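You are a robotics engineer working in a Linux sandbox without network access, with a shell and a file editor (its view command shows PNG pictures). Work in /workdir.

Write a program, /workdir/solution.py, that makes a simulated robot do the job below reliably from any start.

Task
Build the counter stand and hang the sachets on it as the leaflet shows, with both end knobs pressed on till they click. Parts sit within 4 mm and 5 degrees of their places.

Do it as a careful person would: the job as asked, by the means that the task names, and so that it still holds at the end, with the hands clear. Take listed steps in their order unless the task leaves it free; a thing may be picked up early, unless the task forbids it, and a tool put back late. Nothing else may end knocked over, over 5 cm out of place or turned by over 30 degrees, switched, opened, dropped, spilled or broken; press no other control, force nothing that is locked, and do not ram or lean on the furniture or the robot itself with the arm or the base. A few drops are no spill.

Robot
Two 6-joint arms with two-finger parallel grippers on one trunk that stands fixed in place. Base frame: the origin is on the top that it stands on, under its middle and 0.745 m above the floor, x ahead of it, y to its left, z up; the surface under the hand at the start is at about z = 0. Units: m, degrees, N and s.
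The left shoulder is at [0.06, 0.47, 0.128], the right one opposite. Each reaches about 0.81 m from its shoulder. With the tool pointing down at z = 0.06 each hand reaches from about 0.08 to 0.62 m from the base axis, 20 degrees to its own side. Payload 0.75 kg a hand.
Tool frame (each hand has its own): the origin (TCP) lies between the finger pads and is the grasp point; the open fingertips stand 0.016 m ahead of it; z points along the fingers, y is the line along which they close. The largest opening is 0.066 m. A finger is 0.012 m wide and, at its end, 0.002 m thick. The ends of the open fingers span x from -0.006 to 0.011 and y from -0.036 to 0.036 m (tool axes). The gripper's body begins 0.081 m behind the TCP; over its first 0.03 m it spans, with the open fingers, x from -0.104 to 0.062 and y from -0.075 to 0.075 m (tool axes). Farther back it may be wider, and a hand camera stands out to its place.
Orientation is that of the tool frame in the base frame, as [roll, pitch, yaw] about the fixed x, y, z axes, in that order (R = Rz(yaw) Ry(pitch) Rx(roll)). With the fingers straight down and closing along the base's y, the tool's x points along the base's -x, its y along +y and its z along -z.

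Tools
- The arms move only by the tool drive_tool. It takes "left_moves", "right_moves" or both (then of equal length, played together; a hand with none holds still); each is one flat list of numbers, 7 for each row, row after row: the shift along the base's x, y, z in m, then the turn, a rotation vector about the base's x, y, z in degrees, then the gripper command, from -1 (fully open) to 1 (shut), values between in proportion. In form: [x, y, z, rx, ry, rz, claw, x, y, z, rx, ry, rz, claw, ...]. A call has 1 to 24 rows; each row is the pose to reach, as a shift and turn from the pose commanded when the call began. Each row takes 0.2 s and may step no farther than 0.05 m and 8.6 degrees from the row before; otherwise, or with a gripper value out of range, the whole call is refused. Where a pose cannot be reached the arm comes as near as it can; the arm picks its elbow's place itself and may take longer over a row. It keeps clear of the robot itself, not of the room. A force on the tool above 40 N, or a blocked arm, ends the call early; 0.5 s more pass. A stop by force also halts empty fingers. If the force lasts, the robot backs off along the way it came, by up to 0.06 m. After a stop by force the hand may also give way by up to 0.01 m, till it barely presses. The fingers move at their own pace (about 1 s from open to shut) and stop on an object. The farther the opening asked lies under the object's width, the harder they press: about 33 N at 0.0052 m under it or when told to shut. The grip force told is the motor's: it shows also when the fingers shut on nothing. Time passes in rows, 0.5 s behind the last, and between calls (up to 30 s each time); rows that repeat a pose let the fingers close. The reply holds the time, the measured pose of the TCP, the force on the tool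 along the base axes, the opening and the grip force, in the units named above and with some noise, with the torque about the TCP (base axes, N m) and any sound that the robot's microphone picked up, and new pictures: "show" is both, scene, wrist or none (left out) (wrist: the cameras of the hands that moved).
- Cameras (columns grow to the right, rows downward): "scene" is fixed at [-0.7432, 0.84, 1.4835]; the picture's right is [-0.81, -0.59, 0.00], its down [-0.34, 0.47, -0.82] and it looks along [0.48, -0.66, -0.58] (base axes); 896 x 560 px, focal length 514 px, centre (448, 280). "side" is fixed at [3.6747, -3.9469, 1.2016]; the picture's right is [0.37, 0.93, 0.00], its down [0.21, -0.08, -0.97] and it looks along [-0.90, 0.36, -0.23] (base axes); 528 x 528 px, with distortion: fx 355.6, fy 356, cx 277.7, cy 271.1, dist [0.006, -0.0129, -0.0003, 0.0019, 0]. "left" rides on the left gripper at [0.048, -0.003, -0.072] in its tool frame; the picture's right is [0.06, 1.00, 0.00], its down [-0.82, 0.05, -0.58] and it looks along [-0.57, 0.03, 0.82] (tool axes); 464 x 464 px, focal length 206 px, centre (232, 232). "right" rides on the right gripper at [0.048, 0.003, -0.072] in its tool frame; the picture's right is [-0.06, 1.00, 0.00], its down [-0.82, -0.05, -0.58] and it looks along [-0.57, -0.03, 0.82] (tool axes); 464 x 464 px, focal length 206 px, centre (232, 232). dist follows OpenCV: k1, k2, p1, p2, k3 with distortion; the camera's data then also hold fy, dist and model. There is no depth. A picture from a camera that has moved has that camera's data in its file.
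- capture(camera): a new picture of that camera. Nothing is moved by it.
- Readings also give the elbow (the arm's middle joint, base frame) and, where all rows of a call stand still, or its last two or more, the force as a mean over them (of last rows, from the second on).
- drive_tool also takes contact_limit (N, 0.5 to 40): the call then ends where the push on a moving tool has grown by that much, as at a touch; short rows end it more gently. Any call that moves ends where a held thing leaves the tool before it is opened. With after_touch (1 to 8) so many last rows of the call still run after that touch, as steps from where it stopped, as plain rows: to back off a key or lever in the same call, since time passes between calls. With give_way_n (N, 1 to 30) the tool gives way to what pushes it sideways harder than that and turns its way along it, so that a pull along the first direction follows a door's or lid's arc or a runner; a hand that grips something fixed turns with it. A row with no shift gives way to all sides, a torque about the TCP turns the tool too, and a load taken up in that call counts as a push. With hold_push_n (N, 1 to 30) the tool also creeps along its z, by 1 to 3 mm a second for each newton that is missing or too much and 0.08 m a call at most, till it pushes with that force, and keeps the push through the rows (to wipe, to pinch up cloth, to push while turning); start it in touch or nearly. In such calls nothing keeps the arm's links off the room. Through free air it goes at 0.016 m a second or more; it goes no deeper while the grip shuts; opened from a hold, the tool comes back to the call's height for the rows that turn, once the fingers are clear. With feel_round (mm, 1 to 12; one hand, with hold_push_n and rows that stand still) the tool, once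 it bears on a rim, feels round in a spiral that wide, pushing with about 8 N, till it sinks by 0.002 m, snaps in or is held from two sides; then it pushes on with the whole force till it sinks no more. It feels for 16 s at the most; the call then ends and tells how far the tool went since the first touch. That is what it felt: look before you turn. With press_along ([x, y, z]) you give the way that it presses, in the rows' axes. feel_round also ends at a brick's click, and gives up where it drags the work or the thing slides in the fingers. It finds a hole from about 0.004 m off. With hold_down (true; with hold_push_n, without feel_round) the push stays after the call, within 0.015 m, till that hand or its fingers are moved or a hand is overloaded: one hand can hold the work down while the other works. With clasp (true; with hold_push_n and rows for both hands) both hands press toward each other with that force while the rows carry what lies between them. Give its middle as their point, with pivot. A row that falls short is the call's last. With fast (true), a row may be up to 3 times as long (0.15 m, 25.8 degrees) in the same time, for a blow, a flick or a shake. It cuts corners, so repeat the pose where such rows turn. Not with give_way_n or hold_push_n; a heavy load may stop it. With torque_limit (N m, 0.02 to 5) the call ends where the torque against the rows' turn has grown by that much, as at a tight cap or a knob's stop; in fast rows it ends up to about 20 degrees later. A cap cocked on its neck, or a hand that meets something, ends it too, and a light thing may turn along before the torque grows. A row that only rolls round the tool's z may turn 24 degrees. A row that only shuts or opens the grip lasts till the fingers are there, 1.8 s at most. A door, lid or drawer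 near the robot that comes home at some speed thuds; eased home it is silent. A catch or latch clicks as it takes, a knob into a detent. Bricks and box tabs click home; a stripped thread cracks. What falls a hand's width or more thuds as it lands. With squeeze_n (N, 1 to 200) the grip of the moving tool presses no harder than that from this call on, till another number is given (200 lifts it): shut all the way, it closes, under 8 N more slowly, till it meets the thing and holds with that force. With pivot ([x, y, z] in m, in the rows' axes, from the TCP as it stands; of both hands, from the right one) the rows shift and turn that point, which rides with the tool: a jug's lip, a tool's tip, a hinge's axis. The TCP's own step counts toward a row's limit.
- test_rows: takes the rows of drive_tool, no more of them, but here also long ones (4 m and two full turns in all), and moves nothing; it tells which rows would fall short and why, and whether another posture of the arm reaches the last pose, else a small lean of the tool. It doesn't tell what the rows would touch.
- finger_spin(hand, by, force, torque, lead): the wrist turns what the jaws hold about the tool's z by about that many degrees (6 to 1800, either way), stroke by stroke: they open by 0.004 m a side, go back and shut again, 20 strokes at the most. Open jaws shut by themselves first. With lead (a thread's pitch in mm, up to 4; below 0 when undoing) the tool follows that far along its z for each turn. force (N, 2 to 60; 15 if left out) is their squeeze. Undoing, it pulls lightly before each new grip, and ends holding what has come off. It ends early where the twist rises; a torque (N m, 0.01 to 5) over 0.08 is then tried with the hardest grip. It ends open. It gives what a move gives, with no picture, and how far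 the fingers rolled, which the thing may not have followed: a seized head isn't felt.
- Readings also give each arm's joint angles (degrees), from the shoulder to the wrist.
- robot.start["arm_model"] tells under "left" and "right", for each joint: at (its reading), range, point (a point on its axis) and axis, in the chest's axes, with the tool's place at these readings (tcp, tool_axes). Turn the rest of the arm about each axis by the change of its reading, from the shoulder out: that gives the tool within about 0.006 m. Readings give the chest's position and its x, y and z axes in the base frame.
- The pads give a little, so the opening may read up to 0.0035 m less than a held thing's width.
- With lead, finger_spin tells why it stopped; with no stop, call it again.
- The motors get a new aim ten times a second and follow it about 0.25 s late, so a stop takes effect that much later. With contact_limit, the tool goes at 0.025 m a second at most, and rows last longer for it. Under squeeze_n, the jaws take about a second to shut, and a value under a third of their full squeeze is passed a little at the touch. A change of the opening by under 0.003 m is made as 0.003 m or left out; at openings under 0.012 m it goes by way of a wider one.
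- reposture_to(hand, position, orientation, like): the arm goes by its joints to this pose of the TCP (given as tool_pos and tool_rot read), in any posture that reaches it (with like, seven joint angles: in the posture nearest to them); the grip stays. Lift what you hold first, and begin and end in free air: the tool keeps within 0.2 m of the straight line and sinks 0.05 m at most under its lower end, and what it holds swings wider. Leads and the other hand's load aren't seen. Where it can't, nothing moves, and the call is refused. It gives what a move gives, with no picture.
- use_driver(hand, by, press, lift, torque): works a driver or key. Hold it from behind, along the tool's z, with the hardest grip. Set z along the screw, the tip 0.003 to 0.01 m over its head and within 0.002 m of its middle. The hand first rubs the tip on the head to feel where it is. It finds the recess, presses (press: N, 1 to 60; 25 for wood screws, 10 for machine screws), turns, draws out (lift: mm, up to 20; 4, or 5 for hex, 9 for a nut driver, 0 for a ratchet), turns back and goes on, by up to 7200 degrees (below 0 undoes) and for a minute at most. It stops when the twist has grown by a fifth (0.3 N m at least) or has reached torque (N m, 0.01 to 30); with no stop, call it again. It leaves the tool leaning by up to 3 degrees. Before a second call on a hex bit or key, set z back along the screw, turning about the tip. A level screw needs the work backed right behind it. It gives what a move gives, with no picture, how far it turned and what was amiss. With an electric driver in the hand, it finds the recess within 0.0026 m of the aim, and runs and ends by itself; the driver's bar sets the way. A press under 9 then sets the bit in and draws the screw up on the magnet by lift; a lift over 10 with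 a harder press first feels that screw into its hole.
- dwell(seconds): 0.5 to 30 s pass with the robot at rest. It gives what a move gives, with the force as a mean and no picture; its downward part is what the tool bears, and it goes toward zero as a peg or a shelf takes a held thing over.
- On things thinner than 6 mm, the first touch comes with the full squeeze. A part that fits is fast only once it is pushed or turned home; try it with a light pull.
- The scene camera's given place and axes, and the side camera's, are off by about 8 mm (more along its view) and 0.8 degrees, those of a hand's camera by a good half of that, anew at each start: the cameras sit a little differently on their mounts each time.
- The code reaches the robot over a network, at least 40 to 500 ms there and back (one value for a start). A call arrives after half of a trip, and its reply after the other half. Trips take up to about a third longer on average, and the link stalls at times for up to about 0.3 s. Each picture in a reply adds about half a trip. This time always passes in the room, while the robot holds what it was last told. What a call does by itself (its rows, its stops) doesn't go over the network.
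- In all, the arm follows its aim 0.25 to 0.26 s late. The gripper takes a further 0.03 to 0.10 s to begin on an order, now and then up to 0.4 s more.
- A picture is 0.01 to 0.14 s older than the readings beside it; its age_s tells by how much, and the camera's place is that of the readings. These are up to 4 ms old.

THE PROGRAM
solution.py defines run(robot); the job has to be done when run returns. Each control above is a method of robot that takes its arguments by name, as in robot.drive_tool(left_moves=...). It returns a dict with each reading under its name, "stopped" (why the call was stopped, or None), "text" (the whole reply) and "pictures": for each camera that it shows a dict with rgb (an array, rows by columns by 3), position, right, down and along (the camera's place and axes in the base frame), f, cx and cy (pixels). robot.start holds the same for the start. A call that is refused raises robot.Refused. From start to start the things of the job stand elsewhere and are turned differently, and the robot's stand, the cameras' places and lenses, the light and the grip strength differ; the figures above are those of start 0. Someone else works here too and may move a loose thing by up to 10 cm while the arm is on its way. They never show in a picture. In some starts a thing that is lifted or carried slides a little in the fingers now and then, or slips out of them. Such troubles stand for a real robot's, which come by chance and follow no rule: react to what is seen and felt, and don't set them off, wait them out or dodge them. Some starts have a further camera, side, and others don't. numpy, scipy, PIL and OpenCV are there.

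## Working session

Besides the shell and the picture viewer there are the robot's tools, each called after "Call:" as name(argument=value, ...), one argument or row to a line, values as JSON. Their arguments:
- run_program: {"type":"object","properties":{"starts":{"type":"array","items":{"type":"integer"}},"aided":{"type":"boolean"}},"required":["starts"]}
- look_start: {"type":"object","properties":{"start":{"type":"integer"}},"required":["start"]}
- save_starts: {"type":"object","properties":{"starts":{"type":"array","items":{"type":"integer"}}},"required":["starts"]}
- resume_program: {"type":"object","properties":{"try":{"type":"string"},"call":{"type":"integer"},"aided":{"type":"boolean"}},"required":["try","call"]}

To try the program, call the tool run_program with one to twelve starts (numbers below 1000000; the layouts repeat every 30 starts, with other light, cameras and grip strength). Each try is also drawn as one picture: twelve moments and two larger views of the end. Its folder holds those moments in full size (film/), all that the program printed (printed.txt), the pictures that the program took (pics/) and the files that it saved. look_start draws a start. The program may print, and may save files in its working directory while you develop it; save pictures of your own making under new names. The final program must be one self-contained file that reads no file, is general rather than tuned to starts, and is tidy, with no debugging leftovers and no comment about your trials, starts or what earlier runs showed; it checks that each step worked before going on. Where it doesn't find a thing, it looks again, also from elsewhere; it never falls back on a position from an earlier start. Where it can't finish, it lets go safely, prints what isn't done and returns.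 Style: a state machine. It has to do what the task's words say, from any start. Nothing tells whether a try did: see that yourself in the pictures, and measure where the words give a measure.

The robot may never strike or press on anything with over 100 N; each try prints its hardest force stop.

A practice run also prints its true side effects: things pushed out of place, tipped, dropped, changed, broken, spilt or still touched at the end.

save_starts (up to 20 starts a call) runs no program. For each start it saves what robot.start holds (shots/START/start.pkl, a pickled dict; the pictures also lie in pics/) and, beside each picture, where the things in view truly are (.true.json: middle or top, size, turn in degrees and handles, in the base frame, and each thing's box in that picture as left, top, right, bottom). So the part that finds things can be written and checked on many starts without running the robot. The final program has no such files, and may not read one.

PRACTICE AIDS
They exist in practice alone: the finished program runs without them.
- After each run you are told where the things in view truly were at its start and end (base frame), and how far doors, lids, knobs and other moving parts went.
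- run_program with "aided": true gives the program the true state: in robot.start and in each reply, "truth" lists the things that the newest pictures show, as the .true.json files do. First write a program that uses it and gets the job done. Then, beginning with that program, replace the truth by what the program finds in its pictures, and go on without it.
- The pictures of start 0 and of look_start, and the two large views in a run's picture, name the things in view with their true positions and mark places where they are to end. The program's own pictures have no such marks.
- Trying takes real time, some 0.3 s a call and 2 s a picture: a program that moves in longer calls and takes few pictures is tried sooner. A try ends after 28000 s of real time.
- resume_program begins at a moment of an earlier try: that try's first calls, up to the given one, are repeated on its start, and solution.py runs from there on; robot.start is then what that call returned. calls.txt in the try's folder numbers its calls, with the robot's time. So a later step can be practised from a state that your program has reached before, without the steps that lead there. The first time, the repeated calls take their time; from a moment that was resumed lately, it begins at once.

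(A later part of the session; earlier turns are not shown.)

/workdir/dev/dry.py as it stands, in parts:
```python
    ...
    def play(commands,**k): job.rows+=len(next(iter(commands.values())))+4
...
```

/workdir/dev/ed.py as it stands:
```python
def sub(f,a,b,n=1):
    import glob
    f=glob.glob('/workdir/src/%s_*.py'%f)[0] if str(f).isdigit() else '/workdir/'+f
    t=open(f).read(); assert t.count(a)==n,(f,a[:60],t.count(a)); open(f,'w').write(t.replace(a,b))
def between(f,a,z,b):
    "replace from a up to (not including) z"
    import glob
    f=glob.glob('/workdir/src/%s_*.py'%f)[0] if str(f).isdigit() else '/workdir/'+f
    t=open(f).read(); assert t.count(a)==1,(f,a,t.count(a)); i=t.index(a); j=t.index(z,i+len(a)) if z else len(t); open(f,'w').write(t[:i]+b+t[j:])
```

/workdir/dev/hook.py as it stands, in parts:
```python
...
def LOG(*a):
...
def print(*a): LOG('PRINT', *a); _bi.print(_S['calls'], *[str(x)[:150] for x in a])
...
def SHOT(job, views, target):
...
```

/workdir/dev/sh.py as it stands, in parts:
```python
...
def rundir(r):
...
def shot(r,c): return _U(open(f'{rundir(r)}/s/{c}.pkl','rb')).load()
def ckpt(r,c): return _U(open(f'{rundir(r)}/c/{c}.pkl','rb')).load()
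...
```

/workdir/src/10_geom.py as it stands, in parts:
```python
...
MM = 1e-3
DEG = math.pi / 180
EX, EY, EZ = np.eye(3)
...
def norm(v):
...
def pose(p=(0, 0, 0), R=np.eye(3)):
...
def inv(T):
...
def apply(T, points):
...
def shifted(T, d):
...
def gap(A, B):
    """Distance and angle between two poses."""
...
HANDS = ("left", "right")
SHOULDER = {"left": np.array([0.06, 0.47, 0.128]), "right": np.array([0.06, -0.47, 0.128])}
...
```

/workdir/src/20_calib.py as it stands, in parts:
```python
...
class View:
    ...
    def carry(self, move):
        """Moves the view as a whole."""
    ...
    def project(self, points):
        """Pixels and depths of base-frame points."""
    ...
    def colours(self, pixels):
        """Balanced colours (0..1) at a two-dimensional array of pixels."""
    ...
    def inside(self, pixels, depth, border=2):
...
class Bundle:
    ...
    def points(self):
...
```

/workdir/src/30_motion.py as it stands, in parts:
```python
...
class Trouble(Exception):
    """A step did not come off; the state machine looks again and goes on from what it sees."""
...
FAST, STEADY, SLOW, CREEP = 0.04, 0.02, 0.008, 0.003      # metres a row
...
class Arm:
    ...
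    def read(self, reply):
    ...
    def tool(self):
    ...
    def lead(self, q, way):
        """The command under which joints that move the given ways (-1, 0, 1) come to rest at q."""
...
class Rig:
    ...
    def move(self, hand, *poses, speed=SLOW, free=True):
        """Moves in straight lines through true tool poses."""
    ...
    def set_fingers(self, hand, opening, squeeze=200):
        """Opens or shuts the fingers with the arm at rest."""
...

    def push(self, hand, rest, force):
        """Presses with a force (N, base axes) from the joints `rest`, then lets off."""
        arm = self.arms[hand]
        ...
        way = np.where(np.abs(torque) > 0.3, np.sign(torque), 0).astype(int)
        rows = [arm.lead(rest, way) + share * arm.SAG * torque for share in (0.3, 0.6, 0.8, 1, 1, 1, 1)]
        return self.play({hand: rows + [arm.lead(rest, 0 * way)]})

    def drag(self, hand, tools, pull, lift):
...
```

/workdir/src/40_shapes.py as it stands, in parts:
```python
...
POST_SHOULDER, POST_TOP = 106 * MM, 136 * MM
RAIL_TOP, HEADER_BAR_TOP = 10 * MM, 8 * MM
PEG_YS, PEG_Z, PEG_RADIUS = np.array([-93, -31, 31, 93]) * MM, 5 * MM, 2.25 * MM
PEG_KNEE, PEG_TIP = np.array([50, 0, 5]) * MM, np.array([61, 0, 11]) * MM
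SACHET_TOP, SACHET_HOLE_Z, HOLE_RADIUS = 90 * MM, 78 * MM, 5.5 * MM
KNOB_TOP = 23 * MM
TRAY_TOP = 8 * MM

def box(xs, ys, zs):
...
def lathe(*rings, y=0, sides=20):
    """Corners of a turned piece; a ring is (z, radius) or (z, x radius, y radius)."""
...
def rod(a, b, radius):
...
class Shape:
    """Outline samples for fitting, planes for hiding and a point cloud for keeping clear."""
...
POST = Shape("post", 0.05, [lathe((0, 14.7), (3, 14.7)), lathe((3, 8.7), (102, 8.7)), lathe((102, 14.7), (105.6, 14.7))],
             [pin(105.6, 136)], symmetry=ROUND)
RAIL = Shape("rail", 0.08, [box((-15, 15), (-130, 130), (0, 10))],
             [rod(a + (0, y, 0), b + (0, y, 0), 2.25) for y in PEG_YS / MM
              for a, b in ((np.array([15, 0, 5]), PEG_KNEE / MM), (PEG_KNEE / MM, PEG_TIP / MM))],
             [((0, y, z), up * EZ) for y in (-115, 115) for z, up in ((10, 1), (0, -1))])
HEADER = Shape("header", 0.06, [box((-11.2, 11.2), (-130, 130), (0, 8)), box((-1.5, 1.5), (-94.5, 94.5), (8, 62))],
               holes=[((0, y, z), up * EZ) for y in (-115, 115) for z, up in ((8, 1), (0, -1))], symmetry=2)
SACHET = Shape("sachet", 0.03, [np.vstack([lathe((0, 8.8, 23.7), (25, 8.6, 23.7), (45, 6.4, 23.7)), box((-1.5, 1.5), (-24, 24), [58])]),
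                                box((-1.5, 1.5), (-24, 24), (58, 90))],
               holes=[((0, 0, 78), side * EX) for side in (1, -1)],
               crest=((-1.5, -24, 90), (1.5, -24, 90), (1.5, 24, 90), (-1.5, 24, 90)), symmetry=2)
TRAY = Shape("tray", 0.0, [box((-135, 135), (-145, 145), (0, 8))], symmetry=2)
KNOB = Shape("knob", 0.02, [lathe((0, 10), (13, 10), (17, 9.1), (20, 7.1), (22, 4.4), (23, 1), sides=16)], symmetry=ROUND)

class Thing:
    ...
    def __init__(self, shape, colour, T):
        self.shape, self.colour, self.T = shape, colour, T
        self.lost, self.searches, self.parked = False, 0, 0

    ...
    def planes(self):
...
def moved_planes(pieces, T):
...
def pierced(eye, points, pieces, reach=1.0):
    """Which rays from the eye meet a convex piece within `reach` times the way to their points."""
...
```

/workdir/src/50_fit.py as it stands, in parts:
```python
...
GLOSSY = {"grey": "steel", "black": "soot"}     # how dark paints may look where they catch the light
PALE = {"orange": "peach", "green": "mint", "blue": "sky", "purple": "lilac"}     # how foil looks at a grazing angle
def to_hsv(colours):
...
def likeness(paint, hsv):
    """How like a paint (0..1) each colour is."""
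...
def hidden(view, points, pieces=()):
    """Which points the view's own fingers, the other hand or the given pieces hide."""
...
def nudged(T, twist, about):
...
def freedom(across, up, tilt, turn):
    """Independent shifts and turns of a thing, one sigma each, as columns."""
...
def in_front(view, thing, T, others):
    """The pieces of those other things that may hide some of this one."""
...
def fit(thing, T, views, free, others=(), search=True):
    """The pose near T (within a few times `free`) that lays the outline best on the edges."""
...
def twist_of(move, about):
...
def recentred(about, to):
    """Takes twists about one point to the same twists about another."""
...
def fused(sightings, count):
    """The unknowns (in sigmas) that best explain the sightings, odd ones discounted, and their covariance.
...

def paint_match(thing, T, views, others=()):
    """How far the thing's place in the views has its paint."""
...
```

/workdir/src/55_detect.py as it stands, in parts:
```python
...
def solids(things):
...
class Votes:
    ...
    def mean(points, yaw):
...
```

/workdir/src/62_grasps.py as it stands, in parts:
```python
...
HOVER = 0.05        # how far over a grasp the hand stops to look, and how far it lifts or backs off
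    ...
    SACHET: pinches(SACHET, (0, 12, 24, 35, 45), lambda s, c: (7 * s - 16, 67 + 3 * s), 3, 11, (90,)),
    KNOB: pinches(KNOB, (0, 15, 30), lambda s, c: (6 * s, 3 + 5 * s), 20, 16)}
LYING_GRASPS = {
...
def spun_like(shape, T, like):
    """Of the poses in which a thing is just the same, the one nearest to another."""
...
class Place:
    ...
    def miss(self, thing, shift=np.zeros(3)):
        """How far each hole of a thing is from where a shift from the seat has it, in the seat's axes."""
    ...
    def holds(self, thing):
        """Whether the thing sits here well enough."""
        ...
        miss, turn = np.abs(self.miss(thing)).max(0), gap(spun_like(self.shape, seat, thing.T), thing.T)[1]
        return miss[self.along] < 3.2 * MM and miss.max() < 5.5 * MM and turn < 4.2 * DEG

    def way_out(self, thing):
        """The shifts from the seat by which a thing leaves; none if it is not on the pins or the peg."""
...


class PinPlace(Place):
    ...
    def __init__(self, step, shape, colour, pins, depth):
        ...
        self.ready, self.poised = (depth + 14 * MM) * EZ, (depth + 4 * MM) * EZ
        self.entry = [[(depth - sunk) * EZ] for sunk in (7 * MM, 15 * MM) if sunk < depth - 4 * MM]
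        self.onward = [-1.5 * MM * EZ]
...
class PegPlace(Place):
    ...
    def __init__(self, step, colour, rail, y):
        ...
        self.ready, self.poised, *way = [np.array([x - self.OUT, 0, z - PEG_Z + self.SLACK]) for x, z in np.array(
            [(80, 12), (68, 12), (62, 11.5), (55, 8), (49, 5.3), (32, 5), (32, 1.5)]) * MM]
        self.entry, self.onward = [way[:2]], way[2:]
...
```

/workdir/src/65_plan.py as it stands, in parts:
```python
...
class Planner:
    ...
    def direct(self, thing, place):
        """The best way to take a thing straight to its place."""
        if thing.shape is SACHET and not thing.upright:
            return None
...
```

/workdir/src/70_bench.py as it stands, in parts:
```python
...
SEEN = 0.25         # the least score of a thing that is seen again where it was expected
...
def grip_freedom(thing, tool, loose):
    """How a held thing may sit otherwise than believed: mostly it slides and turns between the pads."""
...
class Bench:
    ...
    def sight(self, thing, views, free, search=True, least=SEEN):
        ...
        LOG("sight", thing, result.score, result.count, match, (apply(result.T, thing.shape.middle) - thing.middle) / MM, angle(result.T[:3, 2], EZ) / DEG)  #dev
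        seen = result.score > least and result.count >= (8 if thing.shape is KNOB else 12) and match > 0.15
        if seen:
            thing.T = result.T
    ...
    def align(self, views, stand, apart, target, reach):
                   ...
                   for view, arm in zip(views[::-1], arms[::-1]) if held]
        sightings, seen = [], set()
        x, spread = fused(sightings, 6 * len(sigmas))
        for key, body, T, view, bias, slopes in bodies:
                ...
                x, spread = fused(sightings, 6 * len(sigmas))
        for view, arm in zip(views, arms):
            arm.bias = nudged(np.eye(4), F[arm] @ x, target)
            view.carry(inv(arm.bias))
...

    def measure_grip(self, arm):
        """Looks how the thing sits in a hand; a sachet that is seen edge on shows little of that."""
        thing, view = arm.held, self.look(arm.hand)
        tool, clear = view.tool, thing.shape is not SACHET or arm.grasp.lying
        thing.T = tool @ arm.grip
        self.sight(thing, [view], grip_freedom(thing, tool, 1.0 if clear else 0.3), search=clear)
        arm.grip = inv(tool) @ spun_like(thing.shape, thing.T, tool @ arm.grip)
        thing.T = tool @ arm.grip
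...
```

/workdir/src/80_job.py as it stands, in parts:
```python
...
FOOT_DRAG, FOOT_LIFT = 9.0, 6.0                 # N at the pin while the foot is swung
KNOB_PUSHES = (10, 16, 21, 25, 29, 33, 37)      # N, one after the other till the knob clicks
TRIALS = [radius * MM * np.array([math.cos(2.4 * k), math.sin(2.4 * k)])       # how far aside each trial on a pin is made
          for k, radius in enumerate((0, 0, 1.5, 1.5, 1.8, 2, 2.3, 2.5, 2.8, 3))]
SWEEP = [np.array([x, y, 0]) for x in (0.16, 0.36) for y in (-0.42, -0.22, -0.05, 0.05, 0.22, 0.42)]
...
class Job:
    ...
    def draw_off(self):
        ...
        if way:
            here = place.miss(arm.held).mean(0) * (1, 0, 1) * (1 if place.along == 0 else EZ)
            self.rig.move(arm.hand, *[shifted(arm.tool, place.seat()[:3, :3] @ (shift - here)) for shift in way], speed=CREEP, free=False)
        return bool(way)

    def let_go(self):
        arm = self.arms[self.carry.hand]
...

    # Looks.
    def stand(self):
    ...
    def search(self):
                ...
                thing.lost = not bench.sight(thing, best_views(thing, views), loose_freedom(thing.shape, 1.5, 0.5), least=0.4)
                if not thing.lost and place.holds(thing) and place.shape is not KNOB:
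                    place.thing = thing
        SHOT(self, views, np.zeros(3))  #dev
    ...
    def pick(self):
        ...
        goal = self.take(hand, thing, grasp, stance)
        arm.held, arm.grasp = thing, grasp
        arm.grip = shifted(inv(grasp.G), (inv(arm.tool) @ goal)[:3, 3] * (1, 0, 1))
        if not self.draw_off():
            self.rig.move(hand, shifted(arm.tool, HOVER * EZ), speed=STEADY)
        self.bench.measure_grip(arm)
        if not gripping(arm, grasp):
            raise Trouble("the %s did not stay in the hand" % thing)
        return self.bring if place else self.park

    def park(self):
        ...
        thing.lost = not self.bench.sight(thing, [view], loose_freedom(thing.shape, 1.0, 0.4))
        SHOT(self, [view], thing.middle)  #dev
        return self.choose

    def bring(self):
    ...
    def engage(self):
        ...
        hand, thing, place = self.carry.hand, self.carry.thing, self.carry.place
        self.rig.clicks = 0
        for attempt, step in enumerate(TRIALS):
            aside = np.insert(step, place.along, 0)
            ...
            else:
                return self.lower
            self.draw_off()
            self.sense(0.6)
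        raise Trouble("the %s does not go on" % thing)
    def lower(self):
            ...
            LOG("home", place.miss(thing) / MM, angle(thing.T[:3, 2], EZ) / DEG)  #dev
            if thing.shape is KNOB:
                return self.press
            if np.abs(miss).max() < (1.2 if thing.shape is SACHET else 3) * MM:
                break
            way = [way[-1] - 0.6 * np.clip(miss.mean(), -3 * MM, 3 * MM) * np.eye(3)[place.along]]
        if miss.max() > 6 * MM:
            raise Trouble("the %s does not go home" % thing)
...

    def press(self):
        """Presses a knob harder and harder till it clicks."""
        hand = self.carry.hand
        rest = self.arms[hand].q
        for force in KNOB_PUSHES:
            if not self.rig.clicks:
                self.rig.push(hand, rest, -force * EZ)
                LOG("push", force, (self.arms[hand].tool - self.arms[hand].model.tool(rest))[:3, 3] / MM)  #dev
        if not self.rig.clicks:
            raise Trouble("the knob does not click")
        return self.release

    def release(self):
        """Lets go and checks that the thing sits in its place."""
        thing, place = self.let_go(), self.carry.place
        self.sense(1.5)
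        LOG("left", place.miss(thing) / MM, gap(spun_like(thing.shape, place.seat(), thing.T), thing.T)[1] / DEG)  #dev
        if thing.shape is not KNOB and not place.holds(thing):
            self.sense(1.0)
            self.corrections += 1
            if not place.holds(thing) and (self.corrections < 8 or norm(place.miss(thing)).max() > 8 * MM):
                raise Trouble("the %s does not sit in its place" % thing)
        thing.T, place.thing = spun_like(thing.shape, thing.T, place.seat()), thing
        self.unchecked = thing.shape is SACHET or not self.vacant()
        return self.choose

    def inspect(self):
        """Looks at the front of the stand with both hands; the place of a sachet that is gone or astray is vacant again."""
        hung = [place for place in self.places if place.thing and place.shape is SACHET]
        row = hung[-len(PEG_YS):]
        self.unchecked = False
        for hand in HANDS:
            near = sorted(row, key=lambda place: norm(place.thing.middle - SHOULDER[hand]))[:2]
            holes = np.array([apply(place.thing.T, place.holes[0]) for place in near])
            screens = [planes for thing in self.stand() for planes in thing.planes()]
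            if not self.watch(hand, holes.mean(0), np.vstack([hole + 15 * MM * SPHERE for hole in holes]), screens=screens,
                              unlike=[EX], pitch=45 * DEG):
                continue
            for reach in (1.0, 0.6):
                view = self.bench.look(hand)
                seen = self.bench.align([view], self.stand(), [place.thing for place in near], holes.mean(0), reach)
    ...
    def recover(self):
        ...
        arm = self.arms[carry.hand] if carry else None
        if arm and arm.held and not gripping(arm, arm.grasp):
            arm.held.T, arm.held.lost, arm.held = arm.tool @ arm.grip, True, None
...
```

```bash
cd /workdir
python - <<'E'
exec(open('dev/ed.py').read())
sub(40,"RAIL_TOP, HEADER_BAR_TOP = 10 * MM, 8 * MM","RAIL_TOP, HEADER_BAR_TOP = 11 * MM, 8 * MM")
sub(40,"93]) * MM, 5 * MM, 2.25 * MM","93]) * MM, 5.5 * MM, 2.25 * MM")
sub(40,"PEG_KNEE, PEG_TIP = np.array([50, 0, 5]) * MM, np.array([61, 0, 11]) * MM\n","PEG = np.array([(15, 0, 5.4), (50, 0, 5.4), (61, 0, 11.4)])     # root, knee and tip, in mm\n")
sub(40,"KNOB_TOP = 23 * MM\n","")
between(40,'RAIL = Shape("rail"','HEADER = Shape','''RAIL = Shape("rail", 0.08, [box((-15, 15), (-130, 130), (0, 10.5))],
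             [rod(a + (0, y, 0), b + (0, y, 0), 2.25) for y in PEG_YS / MM for a, b in zip(PEG, PEG[1:])],
             [((0, y, z), up * EZ) for y in (-115, 115) for z, up in ((10.5, 1), (0, -1))])
''')
sub(40,"[lathe((0, 10), (13, 10), (17, 9.1), (20, 7.1), (22, 4.4), (23, 1), sides=16)]","[lathe((0, 9.8), (11, 9.8), (16, 9.2), (20, 7.6), (23, 5.4), (25, 2.7), (25.6, 0.7), sides=16)]")
sub(62,"[(80, 12), (68, 12), (62, 11.5), (55, 8), (49, 5.3), (32, 5), (32, 1.5)]) * MM]","[(80, 12.5), (68, 12.5), (62, 12), (55, 8.5), (49, 5.8), (32, 5.5), (32, 2)]) * MM]")
sub(62,"lambda s, c: (6 * s, 3 + 5 * s), 20, 16)}","lambda s, c: (6 * s, 3.5 + 5 * s), 20, 16)}")
sub(62,"if sunk < depth - 4 * MM]","if sunk < depth - 5 * MM] or [[1.5 * MM * EZ]]")
sub(62,"return miss[self.along] < 3.2 * MM and miss.max() < 5.5 * MM and turn < 4.2 * DEG","return miss[self.along] < (7 if self.shape is POST else 3.2) * MM and miss.max() < 7 * MM and turn < 4.2 * DEG")
sub(65,"if thing.shape is SACHET and not thing.upright:","if thing.shape in (SACHET, KNOB) and not thing.upright:")
# paint checks
between(50,"def paint_match(","",'''def paint_samples(thing, T, points, views, others):
    """How like the thing's paint the views are at points of its frame; other things there or in front are left out."""
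    shape, likes = thing.shape, [np.zeros(0)]
    for view in views:
        free = apply(T, points[~pierced(apply(inv(T), view.eye), points, shape.planes[len(shape.painted_planes):])])
        pixels, depth = view.project(free)
        shown = view.inside(pixels, depth) & ~hidden(view, free, in_front(view, thing, T, others))
        if shown.any():
            hsv = to_hsv(view.colours(pixels[shown][None]))
            like = likeness({**GLOSSY, **PALE}.get(thing.colour, thing.colour), hsv)
            likes.append(np.maximum(like, likeness("white", hsv))[0] if thing.colour == "chrome" else like[0])
    return np.concatenate(likes)


def paint_match(thing, T, views, others=()):
    """How far the thing's place in the views has its paint."""
    return float(np.mean(np.r_[0, paint_samples(thing, T, thing.shape.core, views, others)]))


def ends_match(thing, T, views, others):
    """Whether a bar's paint ends where the bar does, as far as can be seen; its long edges fit wherever it slides."""
    twins = [planes for other in others if other.colour == thing.colour for planes in moved_planes(
        other.shape.planes, T if other is thing else other.T)]
    for side in (-1, 1):
        within, beyond = (box((-8, 8), side * (130 + np.array(ys)), (3, 6)) * MM for ys in ((-18, -12, -6), (10, 16, 22)))
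        painted = paint_samples(thing, T, within, views, others)
        bare = np.concatenate([1 - paint_samples(thing, T, beyond[~pierced(view.eye, apply(T, beyond), twins, 9)], [view], others)
                               for view in views])
        if any(len(samples) > 3 and samples.mean() < 0.4 for samples in (painted, bare)):
            return False
    return True
''')
sub(70,"""        seen = result.score > least and result.count >= (8 if thing.shape is KNOB else 12) and match > 0.15
""","""        seen = (result.score > least and result.count >= (8 if thing.shape is KNOB else 12) and match > 0.15
                and (thing.shape not in (RAIL, HEADER) or ends_match(thing, result.T, views, self.present())))
""")
between(70,"        sightings, seen = [], set()\n","        for view, arm in zip(views, arms):\n            arm.bias","""        orders = (bodies, bodies[::-1]) if reach > 0.5 else [bodies]
        _, x, seen = max((self.weigh(order, target, reach) for order in orders), key=lambda outcome: outcome[0])
""")
sub(70,'''    def measure_grip(self, arm):
        """Looks how the thing sits in a hand; a sachet that is seen edge on shows little of that."""
''','''    def weigh(self, bodies, target, reach):
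        """Fits the bodies one by one, each near where those before put it: how well all fits, the unknowns, what was seen."""
        sightings, seen, worth, count = [], set(), 0.0, bodies[0][-1].shape[1]
        x, spread = fused(sightings, count)
        for key, body, T, view, bias, slopes in bodies:
            middle = apply(T, body.shape.middle)
            slopes = recentred(target, middle) @ slopes
            U, S, _ = np.linalg.svd(slopes @ spread @ slopes.T + freedom(0.7 * MM, 0.7 * MM, 0.2 * DEG, 0.2 * DEG) ** 2)
            guess = nudged(T, slopes @ x, middle) if sightings and reach > 0.5 else bias @ T
            free = U * np.sqrt(S) * min(1, 0.2 + reach)
            result = fit(body, guess, [view], free, self.present(), search=reach > 0.5)
            odd = norm(np.linalg.solve(free, twist_of(result.T @ inv(guess), middle)))
            LOG("  saw", view.hand[0], key, result.score, result.count, twist_of(result.T @ inv(T), target)[:3] / MM, odd)  #dev
            if result.score > SEEN + 0.03 * max(odd - 3, 0) and result.count >= 8:
                seen.add(key)
                worth += (result.score - SEEN) * min(result.count, 60)
                sightings.append((slopes, twist_of(result.T @ inv(T), middle), result.rows * min(2, math.sqrt(60 / result.count))))
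                x, spread = fused(sightings, count)
        LOG("  saw worth", worth, x @ x)  #dev
        return worth - 0.25 * x @ x, x, seen

    def measure_grip(self, arm):
        """Looks how the thing sits in a hand and tells whether it does; a knob or a sachet that is edge on shows little."""
''')
sub(70,"""        self.sight(thing, [view], grip_freedom(thing, tool, 1.0 if clear else 0.3), search=clear)
""","""        seen = any(self.sight(thing, [view], grip_freedom(thing, tool, loose), clear) for loose in ((1.0, 3.0) if clear else [0.3]))
""")
sub(70,"""        SHOT(self, [view], thing.middle)  #dev
""","""        SHOT(self, [view], thing.middle)  #dev
        return seen or thing.shape in (SACHET, KNOB)
""")
sub(70,"clear = view.tool, thing.shape is not SACHET or arm.grasp.lying","clear = view.tool, thing.shape not in (SACHET, KNOB) or arm.grasp.lying")
sub(30,'''    def push(self, hand, rest, force):
        """Presses with a force (N, base axes) from the joints `rest`, then lets off."""''','''    def push(self, hand, rest, force):
        """Comes to press with a force (N, base axes) on what the hand touches at the joints `rest`."""''')
sub(30,"""        rows = [arm.lead(rest, way) + share * arm.SAG * torque for share in (0.3, 0.6, 0.8, 1, 1, 1, 1)]
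        return self.play({hand: rows + [arm.lead(rest, 0 * way)]})
""","""        command = arm.lead(rest, way) + arm.SAG * torque
        return self.play({hand: [arm.command + share * (command - arm.command) for share in (0.3, 0.6, 0.8, 1, 1, 1)]})
""")
# job
sub(80,"enumerate((0, 0, 1.5, 1.5, 1.8, 2, 2.3, 2.5, 2.8, 3))]","enumerate((0, 0, 1.5, 1.8, 2, 2.3))]")
sub(80,"KNOB_PUSHES = (10, 16, 21, 25, 29, 33, 37)      # N, one after the other till the knob clicks\n","""KNOB_PUSHES = (10, 16, 21, 25, 29, 33, 37)      # N, one after the other till the knob clicks
DOME_GAP, DOME_BACK = 12 * MM, 17 * MM          # the fingertips' gap on a knob's dome, and how far that is behind their grasp
""")
between(80,"    def let_go(self):","    # Looks.",'''    def let_go(self, back=None):
        """Opens the hand and draws it back, the usual way for its grasp or by a given shift."""
        arm = self.arms[self.carry.hand]
        back = HOVER * (arm.tool @ arm.grip)[:3, :3] @ arm.grasp.back if back is None else back
        arm.held = None
        self.rig.set_fingers(arm.hand, arm.grasp.opening)
        self.rig.move(arm.hand, shifted(arm.tool, back), speed=SLOW * 1.5)

''')
sub(80,"""        self.bench.measure_grip(arm)
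        if not gripping(arm, grasp):
            raise Trouble("the %s did not stay in the hand" % thing)
        return self.bring if place else self.park
""","""        seen = self.bench.measure_grip(arm)
        if not gripping(arm, grasp):
            raise Trouble("the %s did not stay in the hand" % thing)
        if not seen and thing.misgrips < 2 and goal[2, 3] < TALLEST:
            self.rig.move(hand, goal, free=False)
            self.let_go(HOVER * EZ)
            thing.T, thing.lost, thing.misgrips = stance, True, thing.misgrips + 1
            raise Trouble("the %s does not sit in the hand as it should" % thing)
        return self.bring if place else self.park
""")
sub(40,"self.lost, self.searches, self.parked = False, 0, 0","self.lost, self.searches, self.parked, self.misgrips = False, 0, 0, 0")
sub(80,"""                return self.lower
            self.draw_off()
            self.sense(0.6)""","""                return self.press if thing.shape is KNOB else self.lower
            self.draw_off()
            self.sense(1.2)""")
sub(80,"""            if thing.shape is KNOB:
                return self.press
            if np.abs(miss).max() < (1.2 if thing.shape is SACHET else 3) * MM:""","""            if np.abs(miss).max() < {SACHET: 1.2, POST: 5}.get(thing.shape, 3) * MM:""")
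sub(80,"if miss.max() > 6 * MM:","if miss.max() > 7 * MM:")
between(80,"    def press(self):","    def inspect(self):",'''    def press(self):
        """Sets the fingertips on the knob's dome and presses harder and harder till it clicks."""
        arm, rig = self.arms[self.carry.hand], self.rig
        touch = arm.tool @ pose(-DOME_BACK * EZ)
        self.let_go(-(DOME_BACK + 6 * MM) * touch[:3, 2])
        if not rig.clicks:
            rig.set_fingers(arm.hand, DOME_GAP)
            rig.move(arm.hand, touch, speed=CREEP, free=False)
            rest = arm.q
            try:
                for force in itertools.takewhile(lambda _: not rig.clicks, KNOB_PUSHES):
                    rig.push(arm.hand, rest, -force * EZ)
                    LOG("push", force, (arm.tool - arm.model.tool(rest))[:3, 3] / MM, arm.width / MM)  #dev
                SHOT(self, [self.bench.look(h) for h in HANDS], self.carry.thing.middle)  #dev
                rig.push(arm.hand, rest, np.zeros(3))
            except Trouble as trouble:
                self.note(trouble)
                rig.bumps = []
            rig.set_fingers(arm.hand, arm.grasp.opening)
        rig.move(arm.hand, shifted(arm.tool, 0.7 * HOVER * EZ), speed=SLOW * 1.5)
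        if not rig.clicks:
            raise Trouble("the knob does not click")
        return self.check

    def release(self):
        self.let_go()
        return self.check

    def check(self):
        """Looks whether the thing sits in its place."""
        thing, place = self.carry.thing, self.carry.place
        if thing.shape is not KNOB:
            self.sense(1.5)
            LOG("left", place.miss(thing) / MM, gap(spun_like(thing.shape, place.seat(), thing.T), thing.T)[1] / DEG)  #dev
            if not place.holds(thing):
                self.sense(1.0)
                self.corrections += 1
                if not place.holds(thing) and (self.corrections < 8 or norm(place.miss(thing)).max() > 8 * MM):
                    raise Trouble("the %s does not sit in its place" % thing)
        place.admit(thing)
        self.unchecked = thing.shape is SACHET or not self.vacant()
        return self.choose

''')
sub(62,'''    def way_out(self, thing):''','''    def admit(self, thing):
        """Takes a thing for placed; a post or a knob is hard to see well, but can only rest at the seat's height."""
        seat = self.seat()
        self.thing, thing.T = thing, seat if self.shape is KNOB else spun_like(self.shape, thing.T, seat)
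        if self.shape is POST:
            thing.T[2, 3] = seat[2, 3]

    def way_out(self, thing):''')
sub(80,"""                if not thing.lost and place.holds(thing) and place.shape is not KNOB:
                    place.thing = thing""","""                if not thing.lost and place.holds(thing) and place.shape is not KNOB:
                    place.admit(thing)""")
sub(80,"""        for hand in HANDS:
            near = sorted(row, key=lambda place: norm(place.thing.middle - SHOULDER[hand]))[:2]
""","""        row.sort(key=lambda place: -place.thing.middle[1])
        for hand, near in zip(HANDS, (row[:2], row[2:])):
""")
between(80,"        if arm and arm.held and not gripping(arm, arm.grasp):","        self.draw_off()\n        self.bench.measure_grip(arm)\n        if self.setbacks","""        if arm and arm.held and arm.width < arm.grasp.width and not gripping(arm, arm.grasp):
            arm.held.T, arm.held.lost, arm.held = arm.tool @ arm.grip, True, None
        for empty in self.arms.values():
            if not empty.held and empty.opening == 0:
                self.rig.set_fingers(empty.hand, empty.width + 15 * MM)
        if not (arm and arm.held):
            return self.choose
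        if arm.held.shape is KNOB and self.rig.clicks and carry.place and carry.place.way_out(arm.held):
            return self.release
""")
sub(80,"""        self.bench.measure_grip(arm)
        if self.setbacks > 1:""","""        if not self.bench.measure_grip(arm) or self.setbacks > 1:""")
sub(80,"""            here = place.miss(arm.held).mean(0) * (1, 0, 1) * (1 if place.along == 0 else EZ)
""","""            here = place.miss(arm.held).mean(0) * (place.along == 0, 0, 1)
""")
E
grep -n "STATES" dev/build.sh; grep -n "PEG_KNEE\|PEG_TIP\|KNOB_TOP" src/* dev/*.py; grep -n "^HANDS" src/*
```

```text
6:    echo "RESUME='$2'"; echo "STATES=[n for n in 'survey choose search clear_way walk pick park bring engage lower press release inspect recover finish'.split() if hasattr(Job,n)]"; cat dev/hook.py; } > solution.py
src/10_geom.py:130:HANDS = ("left", "right")
```

```bash
cd /workdir && python - <<'E'
exec(open('dev/ed.py').read())
sub(80,"        self.rig.clicks = 0\n","")
sub(80,"        arm.held, arm.grasp = thing, grasp\n","        arm.held, arm.grasp, self.rig.clicks = thing, grasp, 0\n")
sub('dev/build.sh',"press release inspect","press release check hand_over inspect")
E
cat > /tmp/a.py <<'E'
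exec(open('/workdir/dev/meas.py').read())
# ends_match on all rail/header shots
for r in ('023_1','023_9','023_10','023_17','023_19','023_24'):
    out=[]
    for l in open(rundir(r)+'/log.txt'):
        w=l.split()
        if len(w)>4 and w[2]=='sight' and w[4] in('rail','header') and os.path.exists(f'{rundir(r)}/s/{w[0]}.pkl'):
            D=shot(r,w[0]); 
            if not D['carry'] or D['carry'].thing.shape.kind!=w[4]: continue
            t=D['carry'].thing; O=[o for o in solids(D['things']) if not o.lost]
            res=[ends_match(t,t.T@pose((0,d*MM,0)),D['views'],O) for d in (0,-60,-25,25,60)]
            out.append('%s%s:%s'%(w[0],w[4][0],''.join('.X'[not x] for x in res)))
    print(r,*out)
# align replay
job,name,_=ckpt('023_9',82); D=shot('023_9',88)
b=job.bench
for v in D['views']: v.place()
for a in job.arms.values(): a.bias=np.eye(4)
import builtins
def LOG(*a): print(*[np.round(x,1) if isinstance(x,(np.ndarray,float)) else str(x) for x in a])
b.align(D['views'],job.stand(),[],D['target'],1.0)
E
python /tmp/a.py
```

```text
023_1 149r:.XX.X 151r:.XX.X 155r:.XX.X 407r:.XXXX 409r:.X.XX 415r:.X.XX 593h:.XXXX 595h:.XXXX 599h:.....
023_9 259r:.XXXX 261r:.XXXX 265r:.X.XX 532r:.XX.X 534r:.XX.X 539r:.X..X 726h:.XXXX 728h:.XX.. 732h:.....
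023_10 151r:.XXXX 153r:.XXXX 157r:.XXXX 394h:XX.XX 396h:XX.XX 401h:..... 403h:..... 408h:XX.XX 411r:.XX.X 413r:.XX.X 418r:.XX.X 423r:.XX.X 428r:.XXXX 432r:XXXXX 434r:XXXXX 439r:X.XXX 456r:X.XXX 458r:X.XXX 465r:.XX.X 478r:....X 479r:....X 482r:.X..X 487r:X.XXX 489r:X.XXX 491r:X.XXX 495r:X.XXX 626r:X.X.X 762r:X.XXX 765r:X.XXX 769r:XXXX.
023_17 155r:.XXXX 157r:.XXXX 161r:.XX.X 445h:.XXXX 447h:.XXXX 451h:..... 454h:..... 459h:.XXXX 461r:.X.XX 463r:.X.XX 467r:.X..X 650h:.XXXX 652h:.XXXX 656h:.XX..
023_19 179r:.XXXX 181r:.XX.X 186r:.XX.X 478h:.XXXX 480h:.XXXX 484h:..... 488h:..... 493h:.XXXX 495r:.XXXX 497r:.X.XX 501r:.X.XX 679h:.XXXX 681h:.XXXX 685h:.....
023_24 148r:.XX.X 150r:.XX.X 154r:.X..X
  saw l stand 0.6 43 [ 0.6  3.7 -0.8] 1.6
  saw r stand 0.7 88 [ 1.9 -2.4 -0.5] 2.6
  saw r black post 0.7 26 [-0.5  0.8  2.1] 1.5
  saw l black post 0.4 31 [-0.4  7.7  1.5] 1.9
  saw worth 58.7 13.6
  saw l black post 0.5 35 [0.  0.9 0.8] 0.5
  saw r black post 0.7 28 [1.5 1.3 1. ] 0.7
  saw r stand 0.7 88 [ 1.8 -2.8 -0.3] 1.6
  saw l stand 0.6 41 [ 0.4 -4.4 -0.4] 1.1
  saw worth 63.4 5.2
  aligned stand [ 0.8 -2.9  0. ] left [-0.5 -1.4 -0.6] right [ 0.9 -0.2 -0.2] black post [0.2 0.7 0.6]
```

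```bash
cd /workdir && ls && ls src dev && wc -l src/*
```

```text
__pycache__
cache
dev
pics
runs
shots
solution.py
src
start0
v
dev:
build.sh
cache.py
dry.py
e_fine.py
e_survey.py
ed.py
err.py
ex.py
fit.py
fr.py
hook.py
lg.sh
meas.py
par.sh
rec.py
sfm.py
sh.py
t.py
u.py
why.py

src:
10_geom.py
20_calib.py
30_motion.py
40_shapes.py
50_fit.py
55_detect.py
60_room.py
62_grasps.py
65_plan.py
70_bench.py
80_job.py
   202 src/10_geom.py
   239 src/20_calib.py
   198 src/30_motion.py
   215 src/40_shapes.py
   250 src/50_fit.py
   289 src/55_detect.py
   166 src/60_room.py
   144 src/62_grasps.py
   230 src/65_plan.py
   226 src/70_bench.py
   475 src/80_job.py
  2634 total
```

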